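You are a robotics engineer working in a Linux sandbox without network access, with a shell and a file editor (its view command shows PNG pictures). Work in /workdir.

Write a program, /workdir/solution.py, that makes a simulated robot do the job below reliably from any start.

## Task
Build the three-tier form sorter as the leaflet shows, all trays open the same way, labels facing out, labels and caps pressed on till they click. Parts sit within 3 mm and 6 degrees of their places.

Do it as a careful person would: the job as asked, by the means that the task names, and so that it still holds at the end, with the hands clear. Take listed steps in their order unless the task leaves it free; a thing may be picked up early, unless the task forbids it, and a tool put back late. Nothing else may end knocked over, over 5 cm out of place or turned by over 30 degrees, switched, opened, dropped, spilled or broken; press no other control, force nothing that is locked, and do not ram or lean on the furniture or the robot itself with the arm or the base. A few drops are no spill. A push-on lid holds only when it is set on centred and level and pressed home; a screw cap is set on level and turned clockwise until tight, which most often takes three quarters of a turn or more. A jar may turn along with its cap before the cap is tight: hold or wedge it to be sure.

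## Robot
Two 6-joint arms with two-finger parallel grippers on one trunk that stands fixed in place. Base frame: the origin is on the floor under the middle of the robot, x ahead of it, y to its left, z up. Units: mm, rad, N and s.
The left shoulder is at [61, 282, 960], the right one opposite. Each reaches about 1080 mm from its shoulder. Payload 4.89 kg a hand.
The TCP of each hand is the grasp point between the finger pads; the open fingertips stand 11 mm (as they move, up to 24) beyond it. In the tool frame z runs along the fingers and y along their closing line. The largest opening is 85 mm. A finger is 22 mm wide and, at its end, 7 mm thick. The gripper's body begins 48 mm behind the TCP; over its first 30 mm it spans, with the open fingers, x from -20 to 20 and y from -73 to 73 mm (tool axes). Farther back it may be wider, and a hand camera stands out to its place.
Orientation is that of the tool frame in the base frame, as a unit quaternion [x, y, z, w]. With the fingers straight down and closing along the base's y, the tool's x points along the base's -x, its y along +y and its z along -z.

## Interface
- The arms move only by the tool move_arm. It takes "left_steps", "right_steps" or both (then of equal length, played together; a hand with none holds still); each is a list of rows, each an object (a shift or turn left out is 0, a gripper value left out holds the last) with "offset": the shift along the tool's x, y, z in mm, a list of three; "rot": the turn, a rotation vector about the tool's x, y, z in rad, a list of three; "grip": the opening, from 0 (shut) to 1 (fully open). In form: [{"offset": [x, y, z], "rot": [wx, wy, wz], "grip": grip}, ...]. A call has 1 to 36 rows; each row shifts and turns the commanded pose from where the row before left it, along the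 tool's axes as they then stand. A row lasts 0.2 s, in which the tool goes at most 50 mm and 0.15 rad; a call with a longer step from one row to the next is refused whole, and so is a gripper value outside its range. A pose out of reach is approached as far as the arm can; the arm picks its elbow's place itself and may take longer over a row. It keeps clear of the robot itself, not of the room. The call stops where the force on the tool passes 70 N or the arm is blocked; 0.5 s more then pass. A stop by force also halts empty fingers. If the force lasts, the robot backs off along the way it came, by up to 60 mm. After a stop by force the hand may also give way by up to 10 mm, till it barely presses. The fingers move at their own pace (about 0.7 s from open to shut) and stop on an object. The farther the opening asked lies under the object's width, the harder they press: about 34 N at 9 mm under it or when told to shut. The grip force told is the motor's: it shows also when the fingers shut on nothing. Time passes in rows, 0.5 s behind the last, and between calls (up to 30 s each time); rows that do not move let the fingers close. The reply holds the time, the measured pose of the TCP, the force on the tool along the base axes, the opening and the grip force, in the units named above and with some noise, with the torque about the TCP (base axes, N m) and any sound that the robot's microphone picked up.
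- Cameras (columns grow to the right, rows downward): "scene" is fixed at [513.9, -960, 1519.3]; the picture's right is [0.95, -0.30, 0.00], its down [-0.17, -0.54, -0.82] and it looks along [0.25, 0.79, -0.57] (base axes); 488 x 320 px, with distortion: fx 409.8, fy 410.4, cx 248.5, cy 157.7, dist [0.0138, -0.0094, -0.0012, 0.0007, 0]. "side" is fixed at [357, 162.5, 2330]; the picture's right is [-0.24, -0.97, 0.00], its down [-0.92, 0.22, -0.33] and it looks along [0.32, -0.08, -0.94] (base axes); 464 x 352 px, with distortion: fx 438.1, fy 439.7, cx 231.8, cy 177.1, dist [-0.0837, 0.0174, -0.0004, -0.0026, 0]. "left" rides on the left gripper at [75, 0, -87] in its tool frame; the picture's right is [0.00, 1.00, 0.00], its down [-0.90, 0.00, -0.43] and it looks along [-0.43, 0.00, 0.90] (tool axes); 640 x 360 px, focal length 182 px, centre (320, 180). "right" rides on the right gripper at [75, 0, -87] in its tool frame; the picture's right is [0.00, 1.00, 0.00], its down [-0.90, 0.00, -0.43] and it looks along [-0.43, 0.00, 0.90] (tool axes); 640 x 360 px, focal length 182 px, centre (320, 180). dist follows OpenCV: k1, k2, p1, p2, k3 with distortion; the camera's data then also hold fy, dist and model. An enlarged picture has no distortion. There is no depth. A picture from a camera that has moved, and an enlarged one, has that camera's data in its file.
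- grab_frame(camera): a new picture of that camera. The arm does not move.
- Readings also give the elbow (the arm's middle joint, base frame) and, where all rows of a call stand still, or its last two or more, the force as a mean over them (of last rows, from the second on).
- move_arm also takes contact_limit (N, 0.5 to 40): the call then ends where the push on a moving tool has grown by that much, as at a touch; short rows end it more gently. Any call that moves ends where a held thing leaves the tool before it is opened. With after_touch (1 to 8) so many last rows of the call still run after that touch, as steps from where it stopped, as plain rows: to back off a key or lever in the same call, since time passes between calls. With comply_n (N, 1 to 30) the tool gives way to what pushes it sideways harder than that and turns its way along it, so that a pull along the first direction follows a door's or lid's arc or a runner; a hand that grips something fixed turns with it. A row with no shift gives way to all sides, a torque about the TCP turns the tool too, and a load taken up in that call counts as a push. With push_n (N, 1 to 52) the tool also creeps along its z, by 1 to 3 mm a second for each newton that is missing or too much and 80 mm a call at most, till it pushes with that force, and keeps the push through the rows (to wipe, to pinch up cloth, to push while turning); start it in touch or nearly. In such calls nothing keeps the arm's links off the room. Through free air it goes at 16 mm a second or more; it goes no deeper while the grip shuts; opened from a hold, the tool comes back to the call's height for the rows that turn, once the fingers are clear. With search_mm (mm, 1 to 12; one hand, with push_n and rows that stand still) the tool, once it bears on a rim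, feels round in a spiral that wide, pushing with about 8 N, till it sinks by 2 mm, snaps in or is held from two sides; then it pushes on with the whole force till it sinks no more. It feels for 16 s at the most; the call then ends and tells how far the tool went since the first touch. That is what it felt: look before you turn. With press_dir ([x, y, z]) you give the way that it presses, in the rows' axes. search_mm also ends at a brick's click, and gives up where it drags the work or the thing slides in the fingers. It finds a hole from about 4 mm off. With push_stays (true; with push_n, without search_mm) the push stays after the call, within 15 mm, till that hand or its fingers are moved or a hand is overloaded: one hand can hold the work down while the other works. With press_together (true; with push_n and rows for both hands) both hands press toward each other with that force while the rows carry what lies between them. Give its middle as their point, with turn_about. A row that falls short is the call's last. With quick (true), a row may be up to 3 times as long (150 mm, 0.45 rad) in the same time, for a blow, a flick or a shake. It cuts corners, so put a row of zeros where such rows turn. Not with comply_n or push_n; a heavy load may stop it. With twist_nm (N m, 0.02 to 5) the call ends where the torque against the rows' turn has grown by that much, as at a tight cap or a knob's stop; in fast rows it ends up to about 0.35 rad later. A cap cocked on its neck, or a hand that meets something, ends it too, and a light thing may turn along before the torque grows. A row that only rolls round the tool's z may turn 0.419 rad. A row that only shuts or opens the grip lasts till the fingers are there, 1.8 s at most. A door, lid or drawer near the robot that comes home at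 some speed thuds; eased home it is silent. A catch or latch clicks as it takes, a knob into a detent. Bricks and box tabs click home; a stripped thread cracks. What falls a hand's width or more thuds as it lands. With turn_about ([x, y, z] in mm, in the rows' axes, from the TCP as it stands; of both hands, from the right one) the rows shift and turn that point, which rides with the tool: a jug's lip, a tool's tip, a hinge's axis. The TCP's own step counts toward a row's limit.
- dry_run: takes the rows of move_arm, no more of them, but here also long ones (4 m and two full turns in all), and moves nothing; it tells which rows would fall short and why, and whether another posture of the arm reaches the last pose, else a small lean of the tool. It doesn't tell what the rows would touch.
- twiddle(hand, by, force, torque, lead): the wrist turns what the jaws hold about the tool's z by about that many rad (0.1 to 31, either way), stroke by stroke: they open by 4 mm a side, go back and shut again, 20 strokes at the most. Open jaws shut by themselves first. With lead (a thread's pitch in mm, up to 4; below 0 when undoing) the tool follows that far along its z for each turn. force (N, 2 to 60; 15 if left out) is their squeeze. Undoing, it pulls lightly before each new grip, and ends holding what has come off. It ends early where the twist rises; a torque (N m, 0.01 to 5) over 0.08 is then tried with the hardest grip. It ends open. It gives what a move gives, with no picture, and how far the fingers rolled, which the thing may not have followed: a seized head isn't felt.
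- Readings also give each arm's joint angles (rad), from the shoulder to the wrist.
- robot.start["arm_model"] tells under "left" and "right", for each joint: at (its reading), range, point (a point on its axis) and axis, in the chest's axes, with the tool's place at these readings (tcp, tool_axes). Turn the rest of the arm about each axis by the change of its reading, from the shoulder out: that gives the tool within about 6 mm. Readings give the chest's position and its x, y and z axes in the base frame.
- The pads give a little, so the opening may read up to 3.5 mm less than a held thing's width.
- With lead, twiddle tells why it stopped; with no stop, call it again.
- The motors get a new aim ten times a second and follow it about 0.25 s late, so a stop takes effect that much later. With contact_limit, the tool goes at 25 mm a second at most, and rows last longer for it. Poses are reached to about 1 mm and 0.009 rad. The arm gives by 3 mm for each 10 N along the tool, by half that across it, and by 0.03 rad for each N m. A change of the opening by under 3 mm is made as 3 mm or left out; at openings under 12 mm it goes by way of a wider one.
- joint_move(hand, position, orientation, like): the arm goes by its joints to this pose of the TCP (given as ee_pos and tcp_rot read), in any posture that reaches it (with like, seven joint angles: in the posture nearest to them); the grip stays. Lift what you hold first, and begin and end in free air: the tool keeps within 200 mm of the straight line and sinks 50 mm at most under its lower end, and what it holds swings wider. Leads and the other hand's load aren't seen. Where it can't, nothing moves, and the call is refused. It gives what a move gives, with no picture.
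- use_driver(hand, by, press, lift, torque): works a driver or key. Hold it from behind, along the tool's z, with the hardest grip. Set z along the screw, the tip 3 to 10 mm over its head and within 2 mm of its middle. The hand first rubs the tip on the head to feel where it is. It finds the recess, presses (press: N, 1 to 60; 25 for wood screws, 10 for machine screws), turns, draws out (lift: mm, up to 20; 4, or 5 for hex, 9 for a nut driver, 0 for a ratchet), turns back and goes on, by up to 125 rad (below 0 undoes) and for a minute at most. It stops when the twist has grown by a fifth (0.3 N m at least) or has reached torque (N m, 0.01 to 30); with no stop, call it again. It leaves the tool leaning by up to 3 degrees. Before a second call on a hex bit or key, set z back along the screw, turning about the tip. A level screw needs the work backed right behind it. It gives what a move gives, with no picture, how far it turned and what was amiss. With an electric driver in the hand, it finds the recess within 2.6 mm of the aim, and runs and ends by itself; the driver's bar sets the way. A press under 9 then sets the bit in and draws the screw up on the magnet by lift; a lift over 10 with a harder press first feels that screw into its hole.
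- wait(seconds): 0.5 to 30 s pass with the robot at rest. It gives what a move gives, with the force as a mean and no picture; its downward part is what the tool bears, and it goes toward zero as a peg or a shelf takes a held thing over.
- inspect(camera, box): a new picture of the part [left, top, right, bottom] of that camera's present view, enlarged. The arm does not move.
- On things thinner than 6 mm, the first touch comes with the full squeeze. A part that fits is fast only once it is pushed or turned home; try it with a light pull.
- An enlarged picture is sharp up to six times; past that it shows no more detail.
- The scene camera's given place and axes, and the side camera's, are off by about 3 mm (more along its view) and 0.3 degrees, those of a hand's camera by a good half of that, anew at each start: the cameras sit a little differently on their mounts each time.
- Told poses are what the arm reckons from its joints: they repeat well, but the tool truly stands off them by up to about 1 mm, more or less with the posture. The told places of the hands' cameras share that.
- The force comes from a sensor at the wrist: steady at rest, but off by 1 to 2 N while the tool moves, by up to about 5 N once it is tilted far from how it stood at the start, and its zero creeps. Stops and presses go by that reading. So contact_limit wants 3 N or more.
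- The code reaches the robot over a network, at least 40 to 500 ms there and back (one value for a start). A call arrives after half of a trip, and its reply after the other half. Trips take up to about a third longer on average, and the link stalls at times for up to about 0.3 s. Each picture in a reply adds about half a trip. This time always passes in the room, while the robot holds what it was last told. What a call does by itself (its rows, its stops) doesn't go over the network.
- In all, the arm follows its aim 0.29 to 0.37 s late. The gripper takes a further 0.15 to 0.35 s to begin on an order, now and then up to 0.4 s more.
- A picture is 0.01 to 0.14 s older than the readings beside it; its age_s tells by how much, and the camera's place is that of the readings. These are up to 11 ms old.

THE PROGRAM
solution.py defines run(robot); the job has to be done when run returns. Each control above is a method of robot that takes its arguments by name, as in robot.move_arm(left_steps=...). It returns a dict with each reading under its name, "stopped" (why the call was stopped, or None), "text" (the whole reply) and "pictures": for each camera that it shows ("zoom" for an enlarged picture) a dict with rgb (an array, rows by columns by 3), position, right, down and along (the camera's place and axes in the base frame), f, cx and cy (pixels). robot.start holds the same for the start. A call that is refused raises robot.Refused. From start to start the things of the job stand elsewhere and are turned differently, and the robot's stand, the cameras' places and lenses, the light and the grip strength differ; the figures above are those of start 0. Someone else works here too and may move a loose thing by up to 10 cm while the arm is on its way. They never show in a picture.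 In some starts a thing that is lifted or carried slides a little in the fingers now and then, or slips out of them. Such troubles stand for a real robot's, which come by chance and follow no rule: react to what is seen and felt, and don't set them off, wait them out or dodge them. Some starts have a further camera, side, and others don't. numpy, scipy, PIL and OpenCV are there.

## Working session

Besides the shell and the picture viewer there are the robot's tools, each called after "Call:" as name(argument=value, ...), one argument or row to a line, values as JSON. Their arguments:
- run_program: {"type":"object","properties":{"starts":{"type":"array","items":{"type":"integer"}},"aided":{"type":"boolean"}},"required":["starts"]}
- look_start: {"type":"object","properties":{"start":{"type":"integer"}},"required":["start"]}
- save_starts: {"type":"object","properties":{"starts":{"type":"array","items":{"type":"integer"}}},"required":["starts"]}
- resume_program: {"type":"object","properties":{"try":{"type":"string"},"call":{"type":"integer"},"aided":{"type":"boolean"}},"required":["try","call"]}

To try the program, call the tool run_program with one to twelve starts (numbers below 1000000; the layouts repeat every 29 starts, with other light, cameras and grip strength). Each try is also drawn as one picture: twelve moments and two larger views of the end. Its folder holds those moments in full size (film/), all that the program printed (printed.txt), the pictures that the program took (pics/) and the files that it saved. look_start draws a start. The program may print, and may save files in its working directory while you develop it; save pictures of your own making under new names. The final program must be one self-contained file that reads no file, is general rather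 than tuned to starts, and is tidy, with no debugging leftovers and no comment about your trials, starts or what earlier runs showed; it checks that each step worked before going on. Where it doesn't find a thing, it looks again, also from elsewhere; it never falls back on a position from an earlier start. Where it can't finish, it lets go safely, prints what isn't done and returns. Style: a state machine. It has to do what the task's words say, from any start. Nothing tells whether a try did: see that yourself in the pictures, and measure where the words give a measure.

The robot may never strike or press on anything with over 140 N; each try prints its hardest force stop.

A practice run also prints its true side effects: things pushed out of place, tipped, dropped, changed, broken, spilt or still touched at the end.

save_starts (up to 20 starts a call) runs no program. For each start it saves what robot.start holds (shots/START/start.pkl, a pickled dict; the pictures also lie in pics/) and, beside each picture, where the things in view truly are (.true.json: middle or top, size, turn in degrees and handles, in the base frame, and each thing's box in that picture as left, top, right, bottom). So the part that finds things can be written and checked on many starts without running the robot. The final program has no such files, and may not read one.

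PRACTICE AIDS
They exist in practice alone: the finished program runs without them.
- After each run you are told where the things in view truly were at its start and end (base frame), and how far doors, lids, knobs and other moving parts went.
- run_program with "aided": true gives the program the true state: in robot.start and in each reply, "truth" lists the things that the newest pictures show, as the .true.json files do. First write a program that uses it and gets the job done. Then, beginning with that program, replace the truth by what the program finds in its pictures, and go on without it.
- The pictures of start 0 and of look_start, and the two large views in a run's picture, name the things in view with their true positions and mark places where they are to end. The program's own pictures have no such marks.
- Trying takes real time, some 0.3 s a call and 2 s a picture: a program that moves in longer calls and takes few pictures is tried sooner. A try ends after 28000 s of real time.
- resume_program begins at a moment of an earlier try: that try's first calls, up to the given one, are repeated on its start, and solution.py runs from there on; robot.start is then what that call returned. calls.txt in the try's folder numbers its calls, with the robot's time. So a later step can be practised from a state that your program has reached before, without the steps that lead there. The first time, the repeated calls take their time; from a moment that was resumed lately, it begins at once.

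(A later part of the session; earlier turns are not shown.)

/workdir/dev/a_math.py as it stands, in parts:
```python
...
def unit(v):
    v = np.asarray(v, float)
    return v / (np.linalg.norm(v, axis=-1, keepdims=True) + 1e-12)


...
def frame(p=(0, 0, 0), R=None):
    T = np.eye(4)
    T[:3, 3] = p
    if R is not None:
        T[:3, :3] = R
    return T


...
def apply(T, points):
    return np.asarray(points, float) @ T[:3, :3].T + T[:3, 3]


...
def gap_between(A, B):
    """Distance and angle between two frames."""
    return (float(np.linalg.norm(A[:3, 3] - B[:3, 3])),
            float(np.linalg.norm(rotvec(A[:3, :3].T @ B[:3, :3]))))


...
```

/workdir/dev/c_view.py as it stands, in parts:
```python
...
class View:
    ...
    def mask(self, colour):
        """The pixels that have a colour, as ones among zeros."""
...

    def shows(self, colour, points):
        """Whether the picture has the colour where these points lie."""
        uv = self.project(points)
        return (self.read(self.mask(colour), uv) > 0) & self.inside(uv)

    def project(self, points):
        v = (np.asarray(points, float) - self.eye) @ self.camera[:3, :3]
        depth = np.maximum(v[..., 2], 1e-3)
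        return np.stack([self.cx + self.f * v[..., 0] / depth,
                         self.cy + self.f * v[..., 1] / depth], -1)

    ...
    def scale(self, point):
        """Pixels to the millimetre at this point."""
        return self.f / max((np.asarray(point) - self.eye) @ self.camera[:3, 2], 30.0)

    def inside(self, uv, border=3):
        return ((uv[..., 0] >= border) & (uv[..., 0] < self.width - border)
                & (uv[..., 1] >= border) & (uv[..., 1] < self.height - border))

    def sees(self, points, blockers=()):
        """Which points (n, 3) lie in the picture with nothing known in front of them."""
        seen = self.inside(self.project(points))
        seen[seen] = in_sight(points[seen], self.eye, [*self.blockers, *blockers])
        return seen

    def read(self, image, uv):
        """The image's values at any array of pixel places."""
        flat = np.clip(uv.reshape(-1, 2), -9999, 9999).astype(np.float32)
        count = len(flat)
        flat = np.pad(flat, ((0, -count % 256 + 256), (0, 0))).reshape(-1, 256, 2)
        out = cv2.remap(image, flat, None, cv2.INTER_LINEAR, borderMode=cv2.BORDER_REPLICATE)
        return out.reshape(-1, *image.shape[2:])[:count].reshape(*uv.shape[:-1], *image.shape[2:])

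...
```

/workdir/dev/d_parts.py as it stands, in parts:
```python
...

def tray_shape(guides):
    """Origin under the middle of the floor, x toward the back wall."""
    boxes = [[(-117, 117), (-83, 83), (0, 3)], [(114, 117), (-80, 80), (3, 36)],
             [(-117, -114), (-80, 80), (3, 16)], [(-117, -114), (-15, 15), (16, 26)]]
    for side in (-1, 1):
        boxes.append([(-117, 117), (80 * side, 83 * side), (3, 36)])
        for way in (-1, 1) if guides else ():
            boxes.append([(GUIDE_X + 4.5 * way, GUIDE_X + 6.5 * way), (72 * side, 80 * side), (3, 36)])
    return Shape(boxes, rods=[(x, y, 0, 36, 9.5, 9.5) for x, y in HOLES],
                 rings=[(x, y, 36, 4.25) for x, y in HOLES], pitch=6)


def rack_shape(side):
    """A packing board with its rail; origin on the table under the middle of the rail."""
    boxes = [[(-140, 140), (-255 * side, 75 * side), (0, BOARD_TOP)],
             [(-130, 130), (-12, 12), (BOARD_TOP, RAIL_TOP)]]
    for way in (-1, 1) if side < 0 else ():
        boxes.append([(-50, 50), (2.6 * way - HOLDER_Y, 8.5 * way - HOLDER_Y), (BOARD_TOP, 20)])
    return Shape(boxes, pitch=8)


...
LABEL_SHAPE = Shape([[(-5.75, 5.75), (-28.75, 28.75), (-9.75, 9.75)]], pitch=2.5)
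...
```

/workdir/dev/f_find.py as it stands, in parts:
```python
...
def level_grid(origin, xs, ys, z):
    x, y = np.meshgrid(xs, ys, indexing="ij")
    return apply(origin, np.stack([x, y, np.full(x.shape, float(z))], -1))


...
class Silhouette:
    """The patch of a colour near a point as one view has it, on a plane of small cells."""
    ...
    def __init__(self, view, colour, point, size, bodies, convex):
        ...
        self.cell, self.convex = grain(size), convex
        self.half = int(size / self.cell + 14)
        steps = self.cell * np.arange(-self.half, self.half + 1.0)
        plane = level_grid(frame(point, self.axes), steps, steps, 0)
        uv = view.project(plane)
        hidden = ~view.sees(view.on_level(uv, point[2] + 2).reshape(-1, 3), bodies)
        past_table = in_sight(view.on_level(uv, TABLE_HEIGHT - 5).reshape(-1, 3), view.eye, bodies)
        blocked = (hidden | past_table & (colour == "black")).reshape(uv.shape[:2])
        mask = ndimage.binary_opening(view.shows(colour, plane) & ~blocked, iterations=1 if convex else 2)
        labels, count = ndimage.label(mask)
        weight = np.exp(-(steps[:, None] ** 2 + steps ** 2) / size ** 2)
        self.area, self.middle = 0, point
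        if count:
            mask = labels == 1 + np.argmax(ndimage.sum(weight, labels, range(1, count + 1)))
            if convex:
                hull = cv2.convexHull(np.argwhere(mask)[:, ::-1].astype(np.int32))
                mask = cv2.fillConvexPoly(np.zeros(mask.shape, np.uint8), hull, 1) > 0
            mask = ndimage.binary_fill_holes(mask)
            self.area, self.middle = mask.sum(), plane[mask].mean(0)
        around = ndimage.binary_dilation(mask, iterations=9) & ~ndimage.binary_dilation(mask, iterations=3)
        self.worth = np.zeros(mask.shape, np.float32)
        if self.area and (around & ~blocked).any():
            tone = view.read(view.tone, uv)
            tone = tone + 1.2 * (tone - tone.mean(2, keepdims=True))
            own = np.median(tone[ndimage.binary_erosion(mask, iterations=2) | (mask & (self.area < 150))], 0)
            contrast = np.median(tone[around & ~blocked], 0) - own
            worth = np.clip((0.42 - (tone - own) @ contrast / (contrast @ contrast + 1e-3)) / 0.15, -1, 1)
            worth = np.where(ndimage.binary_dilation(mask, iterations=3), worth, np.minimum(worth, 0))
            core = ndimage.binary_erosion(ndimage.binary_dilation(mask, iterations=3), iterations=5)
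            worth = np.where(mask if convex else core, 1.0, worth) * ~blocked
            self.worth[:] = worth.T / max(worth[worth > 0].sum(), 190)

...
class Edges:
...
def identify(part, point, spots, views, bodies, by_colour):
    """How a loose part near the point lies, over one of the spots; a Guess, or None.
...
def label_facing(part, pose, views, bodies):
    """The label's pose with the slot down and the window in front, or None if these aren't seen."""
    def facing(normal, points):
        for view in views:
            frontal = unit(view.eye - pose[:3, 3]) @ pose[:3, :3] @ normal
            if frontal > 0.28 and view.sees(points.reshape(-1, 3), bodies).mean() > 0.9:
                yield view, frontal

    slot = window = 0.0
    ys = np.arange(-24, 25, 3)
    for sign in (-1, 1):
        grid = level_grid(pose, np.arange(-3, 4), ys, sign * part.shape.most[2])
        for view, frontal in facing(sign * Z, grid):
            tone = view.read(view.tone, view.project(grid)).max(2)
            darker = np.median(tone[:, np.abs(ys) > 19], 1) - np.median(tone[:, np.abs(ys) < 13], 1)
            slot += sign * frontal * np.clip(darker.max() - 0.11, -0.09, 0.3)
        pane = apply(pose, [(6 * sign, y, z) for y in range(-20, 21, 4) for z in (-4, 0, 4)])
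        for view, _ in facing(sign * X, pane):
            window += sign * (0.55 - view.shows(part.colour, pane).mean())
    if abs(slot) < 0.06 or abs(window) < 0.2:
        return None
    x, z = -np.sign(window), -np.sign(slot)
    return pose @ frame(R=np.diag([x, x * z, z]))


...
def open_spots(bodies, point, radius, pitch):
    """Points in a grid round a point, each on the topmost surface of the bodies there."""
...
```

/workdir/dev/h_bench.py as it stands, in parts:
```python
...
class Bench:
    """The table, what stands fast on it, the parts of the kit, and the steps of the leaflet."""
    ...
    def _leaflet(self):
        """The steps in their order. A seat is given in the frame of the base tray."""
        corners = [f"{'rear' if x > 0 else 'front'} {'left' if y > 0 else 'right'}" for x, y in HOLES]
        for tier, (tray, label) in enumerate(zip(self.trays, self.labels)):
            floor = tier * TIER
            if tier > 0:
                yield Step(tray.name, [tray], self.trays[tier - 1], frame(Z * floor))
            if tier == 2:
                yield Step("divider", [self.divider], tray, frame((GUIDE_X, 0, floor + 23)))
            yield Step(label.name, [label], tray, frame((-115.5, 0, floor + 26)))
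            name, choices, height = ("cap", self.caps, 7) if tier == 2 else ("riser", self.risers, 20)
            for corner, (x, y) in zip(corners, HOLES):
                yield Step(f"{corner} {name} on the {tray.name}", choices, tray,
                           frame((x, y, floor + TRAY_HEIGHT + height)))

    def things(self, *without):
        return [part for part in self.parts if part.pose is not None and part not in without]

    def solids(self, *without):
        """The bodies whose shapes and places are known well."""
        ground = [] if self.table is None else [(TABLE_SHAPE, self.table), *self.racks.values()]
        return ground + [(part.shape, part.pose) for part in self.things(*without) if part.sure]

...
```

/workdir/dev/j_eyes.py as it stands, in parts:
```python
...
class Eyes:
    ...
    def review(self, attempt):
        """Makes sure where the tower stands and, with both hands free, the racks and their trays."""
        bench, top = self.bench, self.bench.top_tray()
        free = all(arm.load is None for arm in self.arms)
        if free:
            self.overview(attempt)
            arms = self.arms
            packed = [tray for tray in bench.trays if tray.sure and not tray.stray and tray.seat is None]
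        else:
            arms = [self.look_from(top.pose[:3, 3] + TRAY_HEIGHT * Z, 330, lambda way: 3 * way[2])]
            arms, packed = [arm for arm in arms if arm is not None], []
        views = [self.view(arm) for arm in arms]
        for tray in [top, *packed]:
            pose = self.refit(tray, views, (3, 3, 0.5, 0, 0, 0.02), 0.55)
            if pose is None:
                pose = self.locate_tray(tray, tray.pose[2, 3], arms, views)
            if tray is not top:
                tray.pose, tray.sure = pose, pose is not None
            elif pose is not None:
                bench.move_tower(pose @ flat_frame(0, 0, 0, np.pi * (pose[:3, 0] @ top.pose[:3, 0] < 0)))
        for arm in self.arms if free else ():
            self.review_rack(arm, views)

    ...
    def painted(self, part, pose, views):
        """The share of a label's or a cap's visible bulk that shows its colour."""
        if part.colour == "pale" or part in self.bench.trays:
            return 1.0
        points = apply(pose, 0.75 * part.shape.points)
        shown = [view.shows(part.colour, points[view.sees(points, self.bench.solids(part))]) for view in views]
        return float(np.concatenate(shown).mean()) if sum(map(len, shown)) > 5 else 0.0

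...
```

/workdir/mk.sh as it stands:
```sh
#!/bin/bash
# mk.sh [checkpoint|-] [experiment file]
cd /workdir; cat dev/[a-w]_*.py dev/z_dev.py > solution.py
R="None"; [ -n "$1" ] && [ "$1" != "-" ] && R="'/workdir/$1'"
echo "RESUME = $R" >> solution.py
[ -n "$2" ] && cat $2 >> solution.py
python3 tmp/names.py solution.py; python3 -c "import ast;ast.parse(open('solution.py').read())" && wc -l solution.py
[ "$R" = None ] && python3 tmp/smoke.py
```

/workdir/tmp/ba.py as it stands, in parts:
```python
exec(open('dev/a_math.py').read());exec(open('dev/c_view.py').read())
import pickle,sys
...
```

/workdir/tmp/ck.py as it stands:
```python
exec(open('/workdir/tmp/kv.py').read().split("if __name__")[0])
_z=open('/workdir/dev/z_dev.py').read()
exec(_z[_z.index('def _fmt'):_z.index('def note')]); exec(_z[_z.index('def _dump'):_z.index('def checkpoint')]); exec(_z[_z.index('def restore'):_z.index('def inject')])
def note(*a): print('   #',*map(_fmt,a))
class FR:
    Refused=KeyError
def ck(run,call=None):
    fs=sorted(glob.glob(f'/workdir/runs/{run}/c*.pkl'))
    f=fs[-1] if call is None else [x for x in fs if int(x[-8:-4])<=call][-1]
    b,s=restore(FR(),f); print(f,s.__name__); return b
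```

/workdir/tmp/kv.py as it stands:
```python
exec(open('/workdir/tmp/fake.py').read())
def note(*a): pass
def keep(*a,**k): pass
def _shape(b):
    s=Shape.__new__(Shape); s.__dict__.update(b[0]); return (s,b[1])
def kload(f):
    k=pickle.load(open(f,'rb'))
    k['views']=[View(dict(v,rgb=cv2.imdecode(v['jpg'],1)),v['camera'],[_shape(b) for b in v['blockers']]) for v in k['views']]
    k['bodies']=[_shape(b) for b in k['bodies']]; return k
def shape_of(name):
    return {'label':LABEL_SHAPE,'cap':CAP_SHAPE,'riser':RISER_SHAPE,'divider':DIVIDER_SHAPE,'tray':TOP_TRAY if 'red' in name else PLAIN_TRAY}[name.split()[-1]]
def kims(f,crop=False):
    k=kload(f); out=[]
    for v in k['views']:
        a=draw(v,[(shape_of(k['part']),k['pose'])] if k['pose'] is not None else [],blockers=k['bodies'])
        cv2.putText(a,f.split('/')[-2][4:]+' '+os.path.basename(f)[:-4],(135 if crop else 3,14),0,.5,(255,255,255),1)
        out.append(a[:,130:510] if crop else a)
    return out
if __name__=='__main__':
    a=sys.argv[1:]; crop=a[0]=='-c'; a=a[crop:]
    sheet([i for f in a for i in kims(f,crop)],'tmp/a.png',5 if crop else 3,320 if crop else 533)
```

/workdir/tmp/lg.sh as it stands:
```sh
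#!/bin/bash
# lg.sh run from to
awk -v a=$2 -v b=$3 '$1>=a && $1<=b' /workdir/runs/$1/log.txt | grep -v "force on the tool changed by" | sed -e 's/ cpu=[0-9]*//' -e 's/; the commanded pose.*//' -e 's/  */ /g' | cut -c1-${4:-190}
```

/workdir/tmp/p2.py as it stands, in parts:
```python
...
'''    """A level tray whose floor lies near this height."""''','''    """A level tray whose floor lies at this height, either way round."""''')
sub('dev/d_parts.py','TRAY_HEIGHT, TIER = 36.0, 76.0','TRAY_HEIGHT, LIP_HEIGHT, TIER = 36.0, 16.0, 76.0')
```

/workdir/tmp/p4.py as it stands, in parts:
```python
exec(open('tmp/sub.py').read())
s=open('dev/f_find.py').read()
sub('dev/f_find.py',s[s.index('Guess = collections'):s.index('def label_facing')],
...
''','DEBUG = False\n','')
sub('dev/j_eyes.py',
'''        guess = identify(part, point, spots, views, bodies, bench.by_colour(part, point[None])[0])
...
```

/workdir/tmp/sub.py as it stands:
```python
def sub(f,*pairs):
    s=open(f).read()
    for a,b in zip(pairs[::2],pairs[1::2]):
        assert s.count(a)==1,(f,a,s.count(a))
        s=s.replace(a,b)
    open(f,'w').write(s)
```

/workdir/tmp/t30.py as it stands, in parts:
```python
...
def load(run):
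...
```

View /workdir/tmp/a.png

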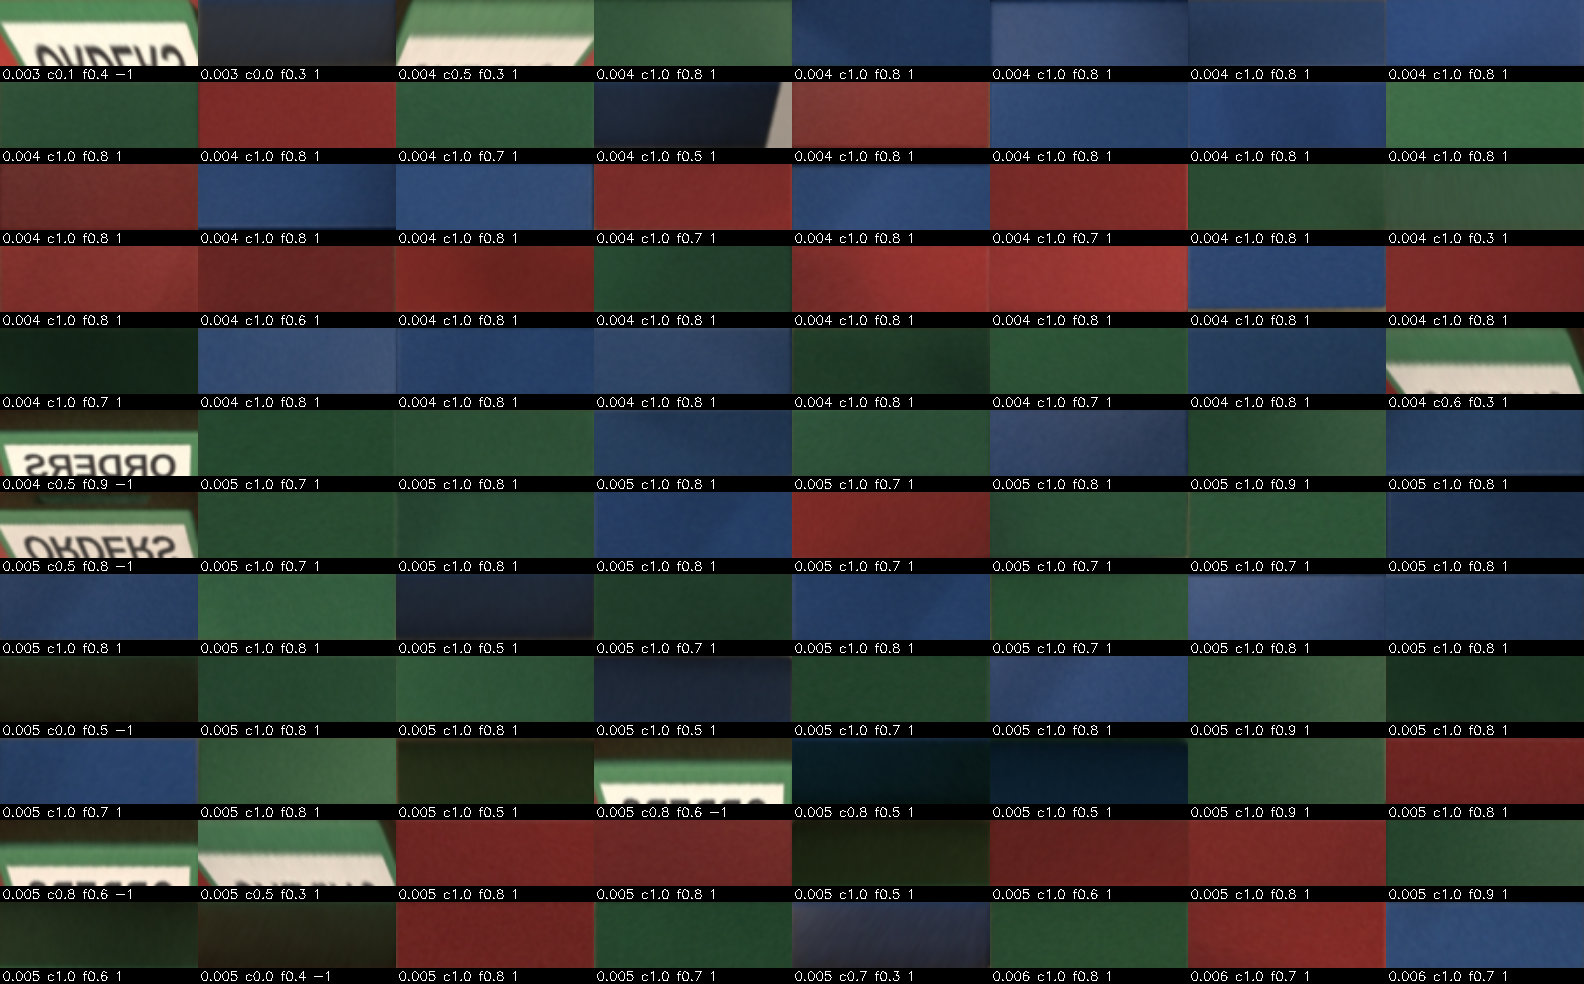

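```bash
cd /workdir && python3 - <<'E'
exec(open('tmp/sub.py').read())
sub('dev/f_find.py','''        pane = apply(pose, [(6 * sign, y, z) for y in range(-20, 21, 4) for z in (-4, 0, 4)])
        for view, _ in facing(sign * X, pane):
            window += sign * (0.55 - view.shows(part.colour, pane).mean())
''','''        pane = apply(pose, [[(6 * sign, y / 2, z) for y in range(-30, 31)] for z in range(-3, 4)])
        for view, _ in facing(sign * X, pane):
            tone = view.read(view.tone, view.project(pane)).mean(2)
            lettering = np.abs(ndimage.gaussian_filter(tone, 1) - ndimage.gaussian_filter(tone, (1, 4))).mean()
            window += sign * (1.0 if lettering > 0.03 else -0.45)
''')
sub('dev/j_eyes.py','''            packed = [tray for tray in bench.trays if tray.sure and not tray.stray and tray.seat is None]
''','''            packed = [tray for tray in bench.things() if tray in bench.trays and not tray.stray and tray.seat is None]
''','''                tray.pose, tray.sure = pose, pose is not None
''','''                tray.pose, tray.sure = tray.pose if pose is None else pose, pose is not None
''')
E
./mk.sh -; tmp/lg.sh 031_start70 205 300 170
```

```text
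UNDEFINED run experiment
2694 solution.py
smoke ok
 207 at home green label [0.0 0.0 0.0] 0.00 0
 207 recognised green label <852.1 -347.7 763.8 x[0.02 0.34 0.94] z[ 0.99 -0.16 0.04]> 2.80 0.63 False False
 207 unrecognised cap [813.6 -349.1 756.2] None
 207 == choose t=372
 207 plan green label 2.57 15.28 inf 1.82
 207 move green label right 2.57 19.60 False <854.0 -330.7 784.1 x[ 0.17 0.97 -0.15] z[ 0.02 -0.16 -0.99]> <654.3 -64.2 745.8 x[0. 0. 1.] z[-0.56 -0.83 0. ]>
 207 == fetch t=372
 209 refit green label [-0.1 0.6 0.4] [-0.0 -0.0 -0.004] 0.85 56 0.99
 212 gripped False [-0.3 -0.5 -0.0] [0.004 -0.007 0.007] 19.90 [0.2 -0.1 1.8]
 213 == carry t=395
 217 in hand green label [-0.8 0.4 -0.8] [-0.001 0.002 0.0] 0.87 0.87 59
 217 == set_down t=407
 219 laid True [0.7 0.4 0.0] [0.0 -0.001 -0.002] [0.1 -0.2 2.6]
 221 == choose t=414
 221 plan green label 3.82 7.01 inf 2.33
 221 move green label right 3.82 57.60 False <646.6 -75.5 764.5 x[0.31 0.46 0.83] z[ 0.47 0.69 -0.56]> <737.1 -245.8 760.8 x[-1. 0.07 0. ] z[0. 0. 1.]>
 221 == fetch t=414
 224 refit green label [0.9 0.7 0.1] [-0.002 0.001 0.001] 0.90 97 1.00
 227 gripped False [0.3 -0.3 -0.2] [0.006 -0.003 0.002] 58.10 [-1.7 1.2 4.1]
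 228 == carry t=445
 230 in hand green label [0.6 0.0 0.2] [-0.002 -0.011 0.002] 0.96 0.96 97
 230 == set_down t=451
 232 laid True [0.6 0.4 1.1] [0.002 -0.006 0.0] [1.0 0.5 2.4]
 234 == choose t=458
 234 plan green label 1.24 0.43 1.67 1.15
 234 move green label right 1.24 11.60 True <738.1 -231.9 784.2 x[0.07 1. 0. ] z[-0. -0. -1.]> <740.9 5.8 842.0 x[ 1. -0.06 0. ] z[0. 0. 1.]>
 234 == fetch t=458
 236 refit green label [-0.4 -0.1 0.3] [-0.002 0.0 -0.004] 0.61 86 1.00
 239 gripped False [-0.2 -0.2 -0.2] [-0.0 0.002 -0.0] 11.90 [-0.1 0.9 1.1]
 240 == carry t=469
 241 reply {'heard': 'thud'}
 242 INJECTED green label [762.9 -146.1 896.7]
 242 SETBACK injected drop 
 242 == recover t=474
 248 refit green tray [-1.7 -0.7 -0.1] [0.0 0.0 -0.002] 0.69 1140 1.00
 248 refit red tray [-1.4 0.5 -0.2] [-0.0 0.0 0.003] 0.70 1134 1.00
 248 shoved [0.5 -1.7 0.0] 0.75 0.75 477
 248 shoved [-1.0 -0.2 -0.0] 0.78 0.78 464
 248 == choose t=482
 248 == search t=482
 253 at home green label [-4.3 -10.1 -0.4] 0.31 71
 253 by edges 0.80 [739.5 -21.9 836.7] 0.73 [762.7 -76.3 812.9] 0.62 [763.4 -87.2 842.3]
 259 at home green label [0.0 0.0 0.0] 0.00 0
 259 recognised green label <782.9 -254.8 756.8 x[ 0. -0. -1.] z[-0.91 0.42 -0. ]> 2.15 0.07 True True
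 261 at home green label [0.0 0.0 0.0] 0.00 0
 261 recognised green label <783.0 -254.7 756.8 x[ 0. 0. -1.] z[-0.91 0.42 -0. ]> 2.30 0.23 True True
 263 at home green label [0.0 0.0 0.0] 0.00 0
 263 recognised green label <783.0 -254.7 756.8 x[-0. 0. -1.] z[ 0.91 -0.42 -0. ]> 2.28 0.24 True False
 263 == choose t=511
 263 plan green label 3.51 1.89 5.40 2.19
 263 move green label right 3.51 57.60 True <788.1 -257.0 778.0 x[ 0.84 -0.38 -0.38] z[-0.35 0.16 -0.92]> <739.3 5.3 842.0 x[ 1. -0.06 0. ] z[0. 0. 1.]>
 263 == fetch t=511
 266 refit green label [-0.7 0.3 0.4] [-0.0 -0.0 -0.002] 0.72 99 0.22
 266 SETBACK the green label is not where it was 
 266 == recover t=523
 270 refit green tray [1.5 1.1 -0.2] [-0.0 0.0 0.003] 0.66 1050 1.00
 270 refit red tray [0.1 -0.3 -0.1] [0.0 0.0 -0.002] 0.64 1080 1.00
 270 shoved [0.1 -0.4 0.0] 0.75 0.75 466
 270 shoved [-2.7 -1.0 0.0] 0.71 0.65 441
 270 == choose t=531
 270 == examine t=531
 277 at home green label [0.0 0.0 0.0] 0.00 0
 277 recognised green label <783.0 -254.6 756.8 x[-0. -0. 1.] z[ 0.91 -0.42 0. ]> 2.49 0.78 True True
 279 at home green label [0.0 0.0 0.0] 0.00 0
 279 recognised green label <781.9 -254.0 760.1 x[ 0.64 -0.29 -0.71] z[-0.64 0.29 -0.71]> 2.34 0.04 False False
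 279 == choose t=548
 279 plan green label 2.76 8.26 inf 2.19
 279 move green label right 2.76 57.60 False <771.8 -249.4 779.1 x[-0.84 0.38 -0.38] z[ 0.35 -0.16 -0.92]> <737.1 -245.8 756.8 x[-0. 0. -1.] z[-1. 0.07 0. ]>
 279 == fetch t=548
 281 refit green label [-1.7 0.4 -0.4] [-0.0 -0.0 0.003] 0.77 64 0.28
 281 SETBACK the green label is not where it was 
 281 == recover t=569
 285 refit green tray [-0.3 -0.2 -0.3] [-0.0 0.0 0.001] 0.69 1025 1.00
 285 refit red tray [0.2 0.0 -0.2] [-0.0 0.0 -0.002] 0.68 1068 1.00
 285 shoved [0.3 -1.1 0.0] 0.78 0.77 462
 285 shoved [-1.0 -0.1 -0.0] 0.72 0.72 424
 285 == choose t=574
 285 == examine t=574
 292 at home green label [0.0 0.0 0.0] 0.00 0
 292 recognised green label <782.7 -255.0 758.1 x[ 0.77 -0.35 -0.53] z[-0.48 0.22 -0.85]> 2.00 0.13 False False
 292 == choose t=589
 292 plan green label 3.68 8.53 inf 2.45
 292 move green label right 3.68 57.60 False <773.2 -250.7 778.9 x[ 0.62 -0.29 0.73] z[ 0.66 -0.3 -0.68]> <737.1 -245.8 755.8 x[-0. 0. -1.] z[-0.83 0.56 0. ]>
 292 == fetch t=589
 295 refit green label [0.2 0.1 -0.2] [-0.001 -0.002 -0.0] 0.54 99 0.44
 298 gripped False [0.7 -0.2 0.2] [-0.001 -0.003 0.008] 58.10 [2.5 1.1 2.5]
 299 == carry t=623
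```

```bash
cd /workdir && cat tmp/t34.py; cat tmp/t41.py; ls runs/031_start70/k*_examine.pkl; cat > tmp/t46.py <<'E'
exec(open('/workdir/tmp/ck.py').read())
ims=[]
for f in sys.argv[1:]:
    k=kload(f); col=k['part'].split()[0]
    for v in k['views'][:4]:
        s=Silhouette(v,col,k['point'],LABEL_SHAPE.size,k['bodies'],True)
        steps=np.arange(-s.half,s.half+1.); uv=v.project(level_grid(frame(k['point'],s.axes),steps,steps,0))
        a=np.clip(np.exp(v.read(v.tone,uv))-14,0,255).astype(np.uint8).transpose(1,0,2)[...,::-1]
        m=(v.read(v.mask(col),uv).T*255).astype(np.uint8); w=(128+127*s.worth/max(abs(s.worth).max(),1e-9)).astype(np.uint8)
        ims.append(cv2.resize(np.hstack([a,np.dstack([m]*3),np.dstack([w]*3)]),None,fx=1.5,fy=1.5))
ims+=[ims[0]*0]*(-len(ims)%4)
cv2.imwrite('tmp/a.png',np.vstack([np.hstack(ims[i:i+4]) for i in range(0,len(ims),4)]))
E
python3 tmp/t46.py runs/031_start70/k0263_examine.pkl runs/031_start70/k0279_examine.pkl runs/031_start70/k0292_examine.pkl  runs/031_start74/k0358_examine.pkl
```

```text
exec(open('/workdir/tmp/kv.py').read().split("if __name")[0])
B=Bench(); ims=[]
for f in sys.argv[1:]:
    k=kload(f); p=next(q for q in B.parts if q.name==k['part'])
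    g=identify(p,k['point'],open_spots(k['bodies'],k['point'],p.shape.size+25,3),k['views'],k['bodies'],True)
    print(f[-26:-12],k['point'].round(),'->',g and (desc(g.pose),round(g.merit,2),round(g.margin,2),g.flat))
    ims+=[draw(v,[(p.shape,g.pose)] if g else [],blockers=k['bodies'])[:,130:510] for v in k['views'][:3]]
sheet(ims,'tmp/a.png',6,260)
# regression of identify on recognised parts that were then picked
exec(open('/workdir/tmp/kv.py').read().split("if __name")[0])
B=Bench(); n=0
for f in sorted(glob.glob(f'runs/{sys.argv[1]}_start*/k*_examine.pkl'))[int(sys.argv[2])::2]:
    k=pickle.load(open(f,'rb'))
    if len(k['views'])<3 or k['pose'] is None or k['part'].split()[-1] not in ('cap','label'): continue
    c=int(f[-16:-12]); L=[l for l in open(os.path.dirname(f)+'/log.txt') if l.startswith(f'{c:4d} recognised '+k['part'])]
    if not L: continue
    old=float(L[0].split('>')[1].split()[0])
    k=kload(f); p=next(q for q in B.parts if q.name==k['part'])
    g=identify(p,k['point'],open_spots(k['bodies'],k['point'],p.shape.size+25,3),k['views'],k['bodies'],True); n+=1
    d=g and p.shape.distance(apply(inverse(g.pose)@k['pose'],p.shape.points)).max()
    if g is None or g.merit<old-.15 or d>2: print(f[5:-12],p.name,old,desc(k['pose']),'->',g and (desc(g.pose),f'{g.merit:.2f} {g.margin:.2f} {d:.1f}'),flush=True)
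print(n)
runs/031_start70/k0038_examine.pkl
runs/031_start70/k0168_examine.pkl
runs/031_start70/k0207_examine.pkl
runs/031_start70/k0263_examine.pkl
runs/031_start70/k0279_examine.pkl
runs/031_start70/k0292_examine.pkl
runs/031_start70/k0310_examine.pkl
runs/031_start70/k0323_examine.pkl
runs/031_start70/k0338_examine.pkl
runs/031_start70/k0352_examine.pkl
runs/031_start70/k0365_examine.pkl
runs/031_start70/k0380_examine.pkl
runs/031_start70/k0393_examine.pkl
```

View /workdir/tmp/a.png

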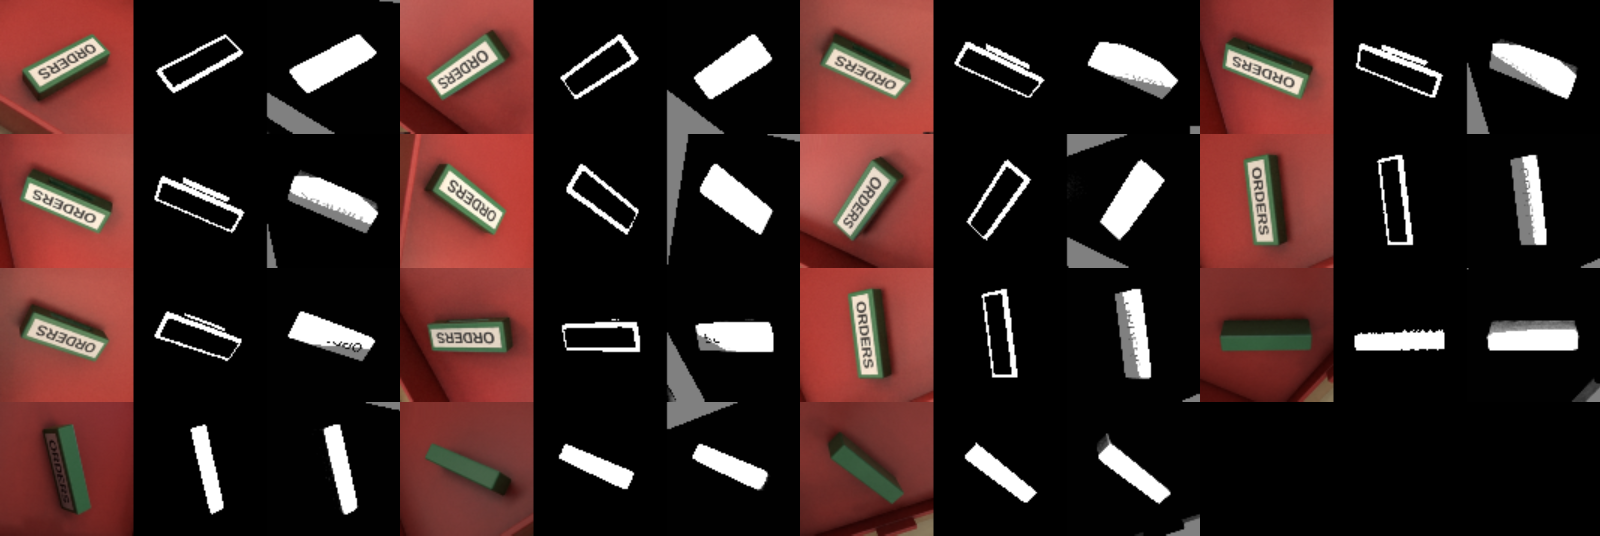

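```bash
cd /workdir && python3 - <<'E'
exec(open('tmp/sub.py').read())
sub('dev/f_find.py','''        mask = ndimage.binary_opening(view.shows(colour, plane) & ~blocked, iterations=1 if convex else 2)
''','''        painted = view.shows(colour, plane) & ~blocked
        mask = ndimage.binary_fill_holes(ndimage.binary_closing(painted, iterations=2)) if convex else painted
        mask = ndimage.binary_opening(mask, iterations=1 if convex else 2)
''','''            own = np.median(tone[ndimage.binary_erosion(mask, iterations=2) | (mask & (self.area < 150))], 0)
''','''            inner = ndimage.binary_erosion(mask, iterations=2) & painted
            own = np.median(tone[inner if inner.sum() > 60 else mask & painted], 0)
''','''            worth = np.clip((0.42 - (tone - own) @ contrast / (contrast @ contrast + 1e-3)) / 0.15, -1, 1)
            worth = np.where(ndimage.binary_dilation(mask, iterations=3), worth, np.minimum(worth, 0))
''','''            worth = (0.42 - (tone - own) @ contrast / (contrast @ contrast + 1e-3)) / 0.15
            against = np.clip(worth + 1.2 * convex, -1, 0)
            worth = against + np.clip(worth, 0, 1) * ndimage.binary_dilation(mask, iterations=3)
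''','''        if self.area and (around & ~blocked).any():''','''        if (mask & painted).any() and (around & ~blocked).any():''')
sub('dev/c_view.py','''    def shows(self, colour, points):
        """Whether the picture has the colour where these points lie."""
        uv = self.project(points)
        return (self.read(self.mask(colour), uv) > 0) & self.inside(uv)
''','''    def shows(self, colour, points, window=0):
        """Whether these points lie in the colour, or in a window of the given width that it frames."""
        uv, mask = self.project(points), self.mask(colour)
        if window and len(points):
            across = 1 + 2 * int(window * self.scale(points[0]) / 2)
            mask = cv2.morphologyEx(mask, cv2.MORPH_CLOSE, np.ones((across, across)))
        return (self.read(mask, uv) > 0) & self.inside(uv)
''')
sub('dev/j_eyes.py','''        points = apply(pose, 0.75 * part.shape.points)
        shown = [view.shows(part.colour, points[view.sees(points, self.bench.solids(part))]) for view in views]
''','''        points, bodies = apply(pose, 0.75 * part.shape.points), self.bench.solids(part)
        window = 18 * (part in self.bench.labels)
        shown = [view.shows(part.colour, points[view.sees(points, bodies)], window) for view in views]
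''')
E
./mk.sh -; python3 tmp/t34.py runs/031_start70/k0{263,279,292,310,323,338,352}_examine.pkl runs/031_start74/k0358_examine.pkl
```

```text
UNDEFINED run experiment
2702 solution.py
smoke ok
_start70/k0263 [ 783. -255.  757.] -> ('[782.98 -254.67 757.77] yaw 175.36 tilt 89.94', np.float64(2.71), np.float64(0.42), True)
_start70/k0279 [ 783. -255.  757.] -> ('[782.99 -254.43 757.81] yaw 15.68 tilt 90.42', np.float64(2.72), np.float64(0.38), True)
_start70/k0292 [ 782. -254.  760.] -> ('[782.91 -254.48 757.86] yaw -130.99 tilt 89.83', np.float64(2.67), np.float64(0.41), True)
_start70/k0310 [ 737. -246.  764.] -> ('[731.09 -241.48 757.68] yaw -14.73 tilt 90.67', np.float64(2.68), np.float64(0.44), True)
_start70/k0323 [ 731. -241.  758.] -> ('[731.02 -241.56 757.78] yaw -46.89 tilt 90.61', np.float64(2.71), np.float64(0.47), True)
_start70/k0338 [ 731. -241.  756.] -> ('[731.00 -241.30 757.90] yaw 155.20 tilt 89.87', np.float64(2.61), np.float64(0.32), True)
_start70/k0352 [ 731. -241.  758.] -> ('[731.18 -241.27 757.81] yaw 8.25 tilt 90.36', np.float64(2.59), np.float64(0.31), True)
_start74/k0358 [ 746. -274.  762.] -> ('[746.36 -274.06 762.34] yaw 115.42 tilt 178.81', np.float64(2.4), np.float64(1.66), False)
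```

View /workdir/tmp/a.png

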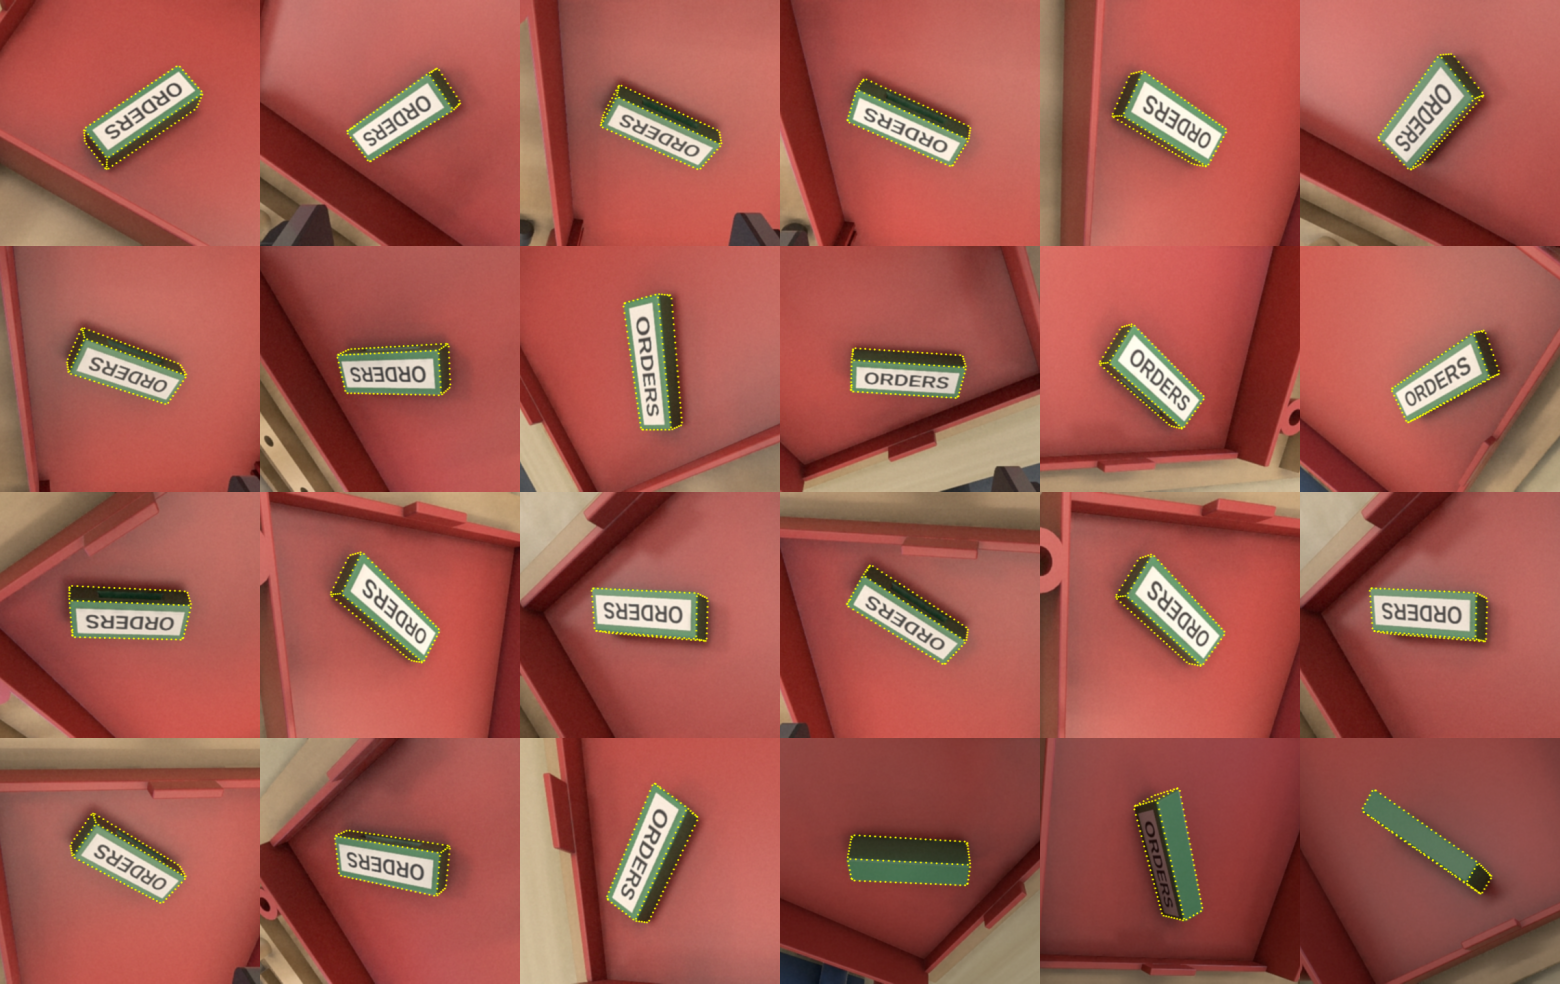

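```bash
cd /workdir && python3 - <<'E'
exec(open('tmp/sub.py').read())
s=open('dev/d_parts.py').read()
a=s.index('def tray_shape'); b=s.index('def rack_shape')
s=s[:a]+s[a:b].replace('(0, 3)]','(0, 4)]').replace('(3, 36)','(4, 36)').replace('(3, 16)','(4, 16)')+s[b:]
open('dev/d_parts.py','w').write(s)
sub('dev/h_bench.py','floor + 23','floor + 24')
E
./mk.sh -; cat > tmp/t47.py <<'E'
# label identify + facing regression; lettered faces drawn in the found frame
exec(open('/workdir/tmp/ck.py').read())
def note(*a): pass
B=Bench(); ims=[]; n=0
for f in sorted(glob.glob('runs/029_start*/k*_examine.pkl')+glob.glob('runs/031_start*/k*_examine.pkl'))[int(sys.argv[1])::2]:
    k=pickle.load(open(f,'rb'))
    if 'label' not in k['part'] or len(k['views'])<3 or k['pose'] is None or np.allclose(k['pose'][:3,:3],np.eye(3)): continue
    c=int(f[-16:-12]); L=[l for l in open(os.path.dirname(f)+'/log.txt') if l.startswith(f'{c:4d} recognised '+k['part'])]
    if not L: continue
    old=L[0].split('>')[1].split()
    k=kload(f); p=next(q for q in B.parts if q.name==k['part'])
    g=identify(p,k['point'],open_spots(k['bodies'],k['point'],p.shape.size+25,3),k['views'],k['bodies'],True); n+=1
    if g is None: print(f,'none',old); continue
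    P=label_facing(p,g.pose,k['views'],k['bodies'])
    d=P is not None and gap_between(P,k['pose'])
    if P is None or d[0]>1.5 or d[1]>.1 or g.merit<float(old[0])-.1 or g.margin<.15: print(f[5:-12],p.name,old,f'{g.merit:.2f} {g.margin:.2f}',d and np.round(d,2),flush=True)
    if P is not None:
        v=max(k['views'],key=lambda v:-unit(v.eye-P[:3,3])@P[:3,0])
        if -unit(v.eye-P[:3,3])@P[:3,0]>.2:
            grid=apply(P,np.array([[(-5.75,-y,-z) for y in np.arange(-28,28.1,.4)] for z in np.arange(-9,9.1,.4)]))
            a=np.clip(np.exp(v.read(v.tone,v.project(grid)))-14,0,255).astype(np.uint8)[...,::-1]; a=np.vstack([a,a[:14]*0]); cv2.putText(a,f[6:-12].replace('_start',' '),(2,57),0,.4,(255,255,255),1); ims.append(a)
ims+=[ims[0]*0]*(-len(ims)%8); print(n)
cv2.imwrite(f'tmp/a{sys.argv[1]}.png',np.vstack([np.hstack(ims[i:i+8]) for i in range(0,len(ims),8)]))
E
(OMP_NUM_THREADS=1 python3 tmp/t47.py 0 & OMP_NUM_THREADS=1 python3 tmp/t47.py 1; wait); python3 -c "
import cv2,numpy as np;cv2.imwrite('tmp/a.png',np.vstack([cv2.imread(f'tmp/a{i}.png') for i in (0,1)]))"
```

```text
UNDEFINED run experiment
2702 solution.py
smoke ok
029_start47/k0183 green label ['2.21', '0.99', 'False', 'False'] 2.34 0.93 [0.94 0.14]
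029_start50/k0321 red label ['2.88', '0.52', 'True', 'False'] 2.90 0.83 False
031_start62/k0076 blue label ['1.91', '0.56', 'True', 'False'] 0.68 0.04 [13.89  2.89]
031_start63/k0062 blue label ['2.90', '0.56', 'True', 'False'] 2.92 0.87 [1.88 0.04]
031_start64/k0095 blue label ['1.69', '0.39', 'True', 'False'] 1.01 0.13 [0.22 0.02]
031_start65/k0072 blue label ['1.83', '1.83', 'True', 'False'] 2.42 2.42 [1.57 0.02]
031_start69/k0092 blue label ['2.89', '0.63', 'True', 'False'] 2.88 0.62 [1.9  0.02]
031_start70/k0292 green label ['2.00', '0.13', 'False', 'False'] 2.67 0.41 False
031_start70/k0323 green label ['2.22', '0.46', 'True', 'False'] 2.71 0.47 [2.03 0.01]
031_start70/k0279 green label ['2.34', '0.04', 'False', 'False'] 2.72 0.38 [2.54 3.14]
031_start70/k0352 green label ['2.06', '0.11', 'False', 'False'] 2.59 0.31 [2.03 1.58]
031_start70/k0310 green label ['2.23', '0.01', 'False', 'False'] 2.68 0.44 [0.39 3.14]
031_start70/k0380 green label ['2.09', '0.06', 'False', 'False'] 2.59 2.59 [0.34 1.05]
031_start70/k0365 green label ['2.21', '0.03', 'False', 'False'] 2.64 0.39 [0.7  1.03]
031_start70/k0393 green label ['2.06', '0.15', 'True', 'False'] 2.54 0.18 [2.09 1.55]
031_start72/k0089 blue label ['1.92', '0.54', 'True', 'False'] 0.70 0.01 False
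031_start71/k0156 blue label ['1.85', '1.08', 'True', 'False'] 0.72 0.11 [7.29 0.47]
031_start72/k0126 blue label ['2.73', '0.65', 'True', 'True'] 2.73 1.03 False
031_start74/k0358 green label ['1.92', '1.60', 'False', 'False'] 2.40 1.66 [0.02 3.14]
51
53
```

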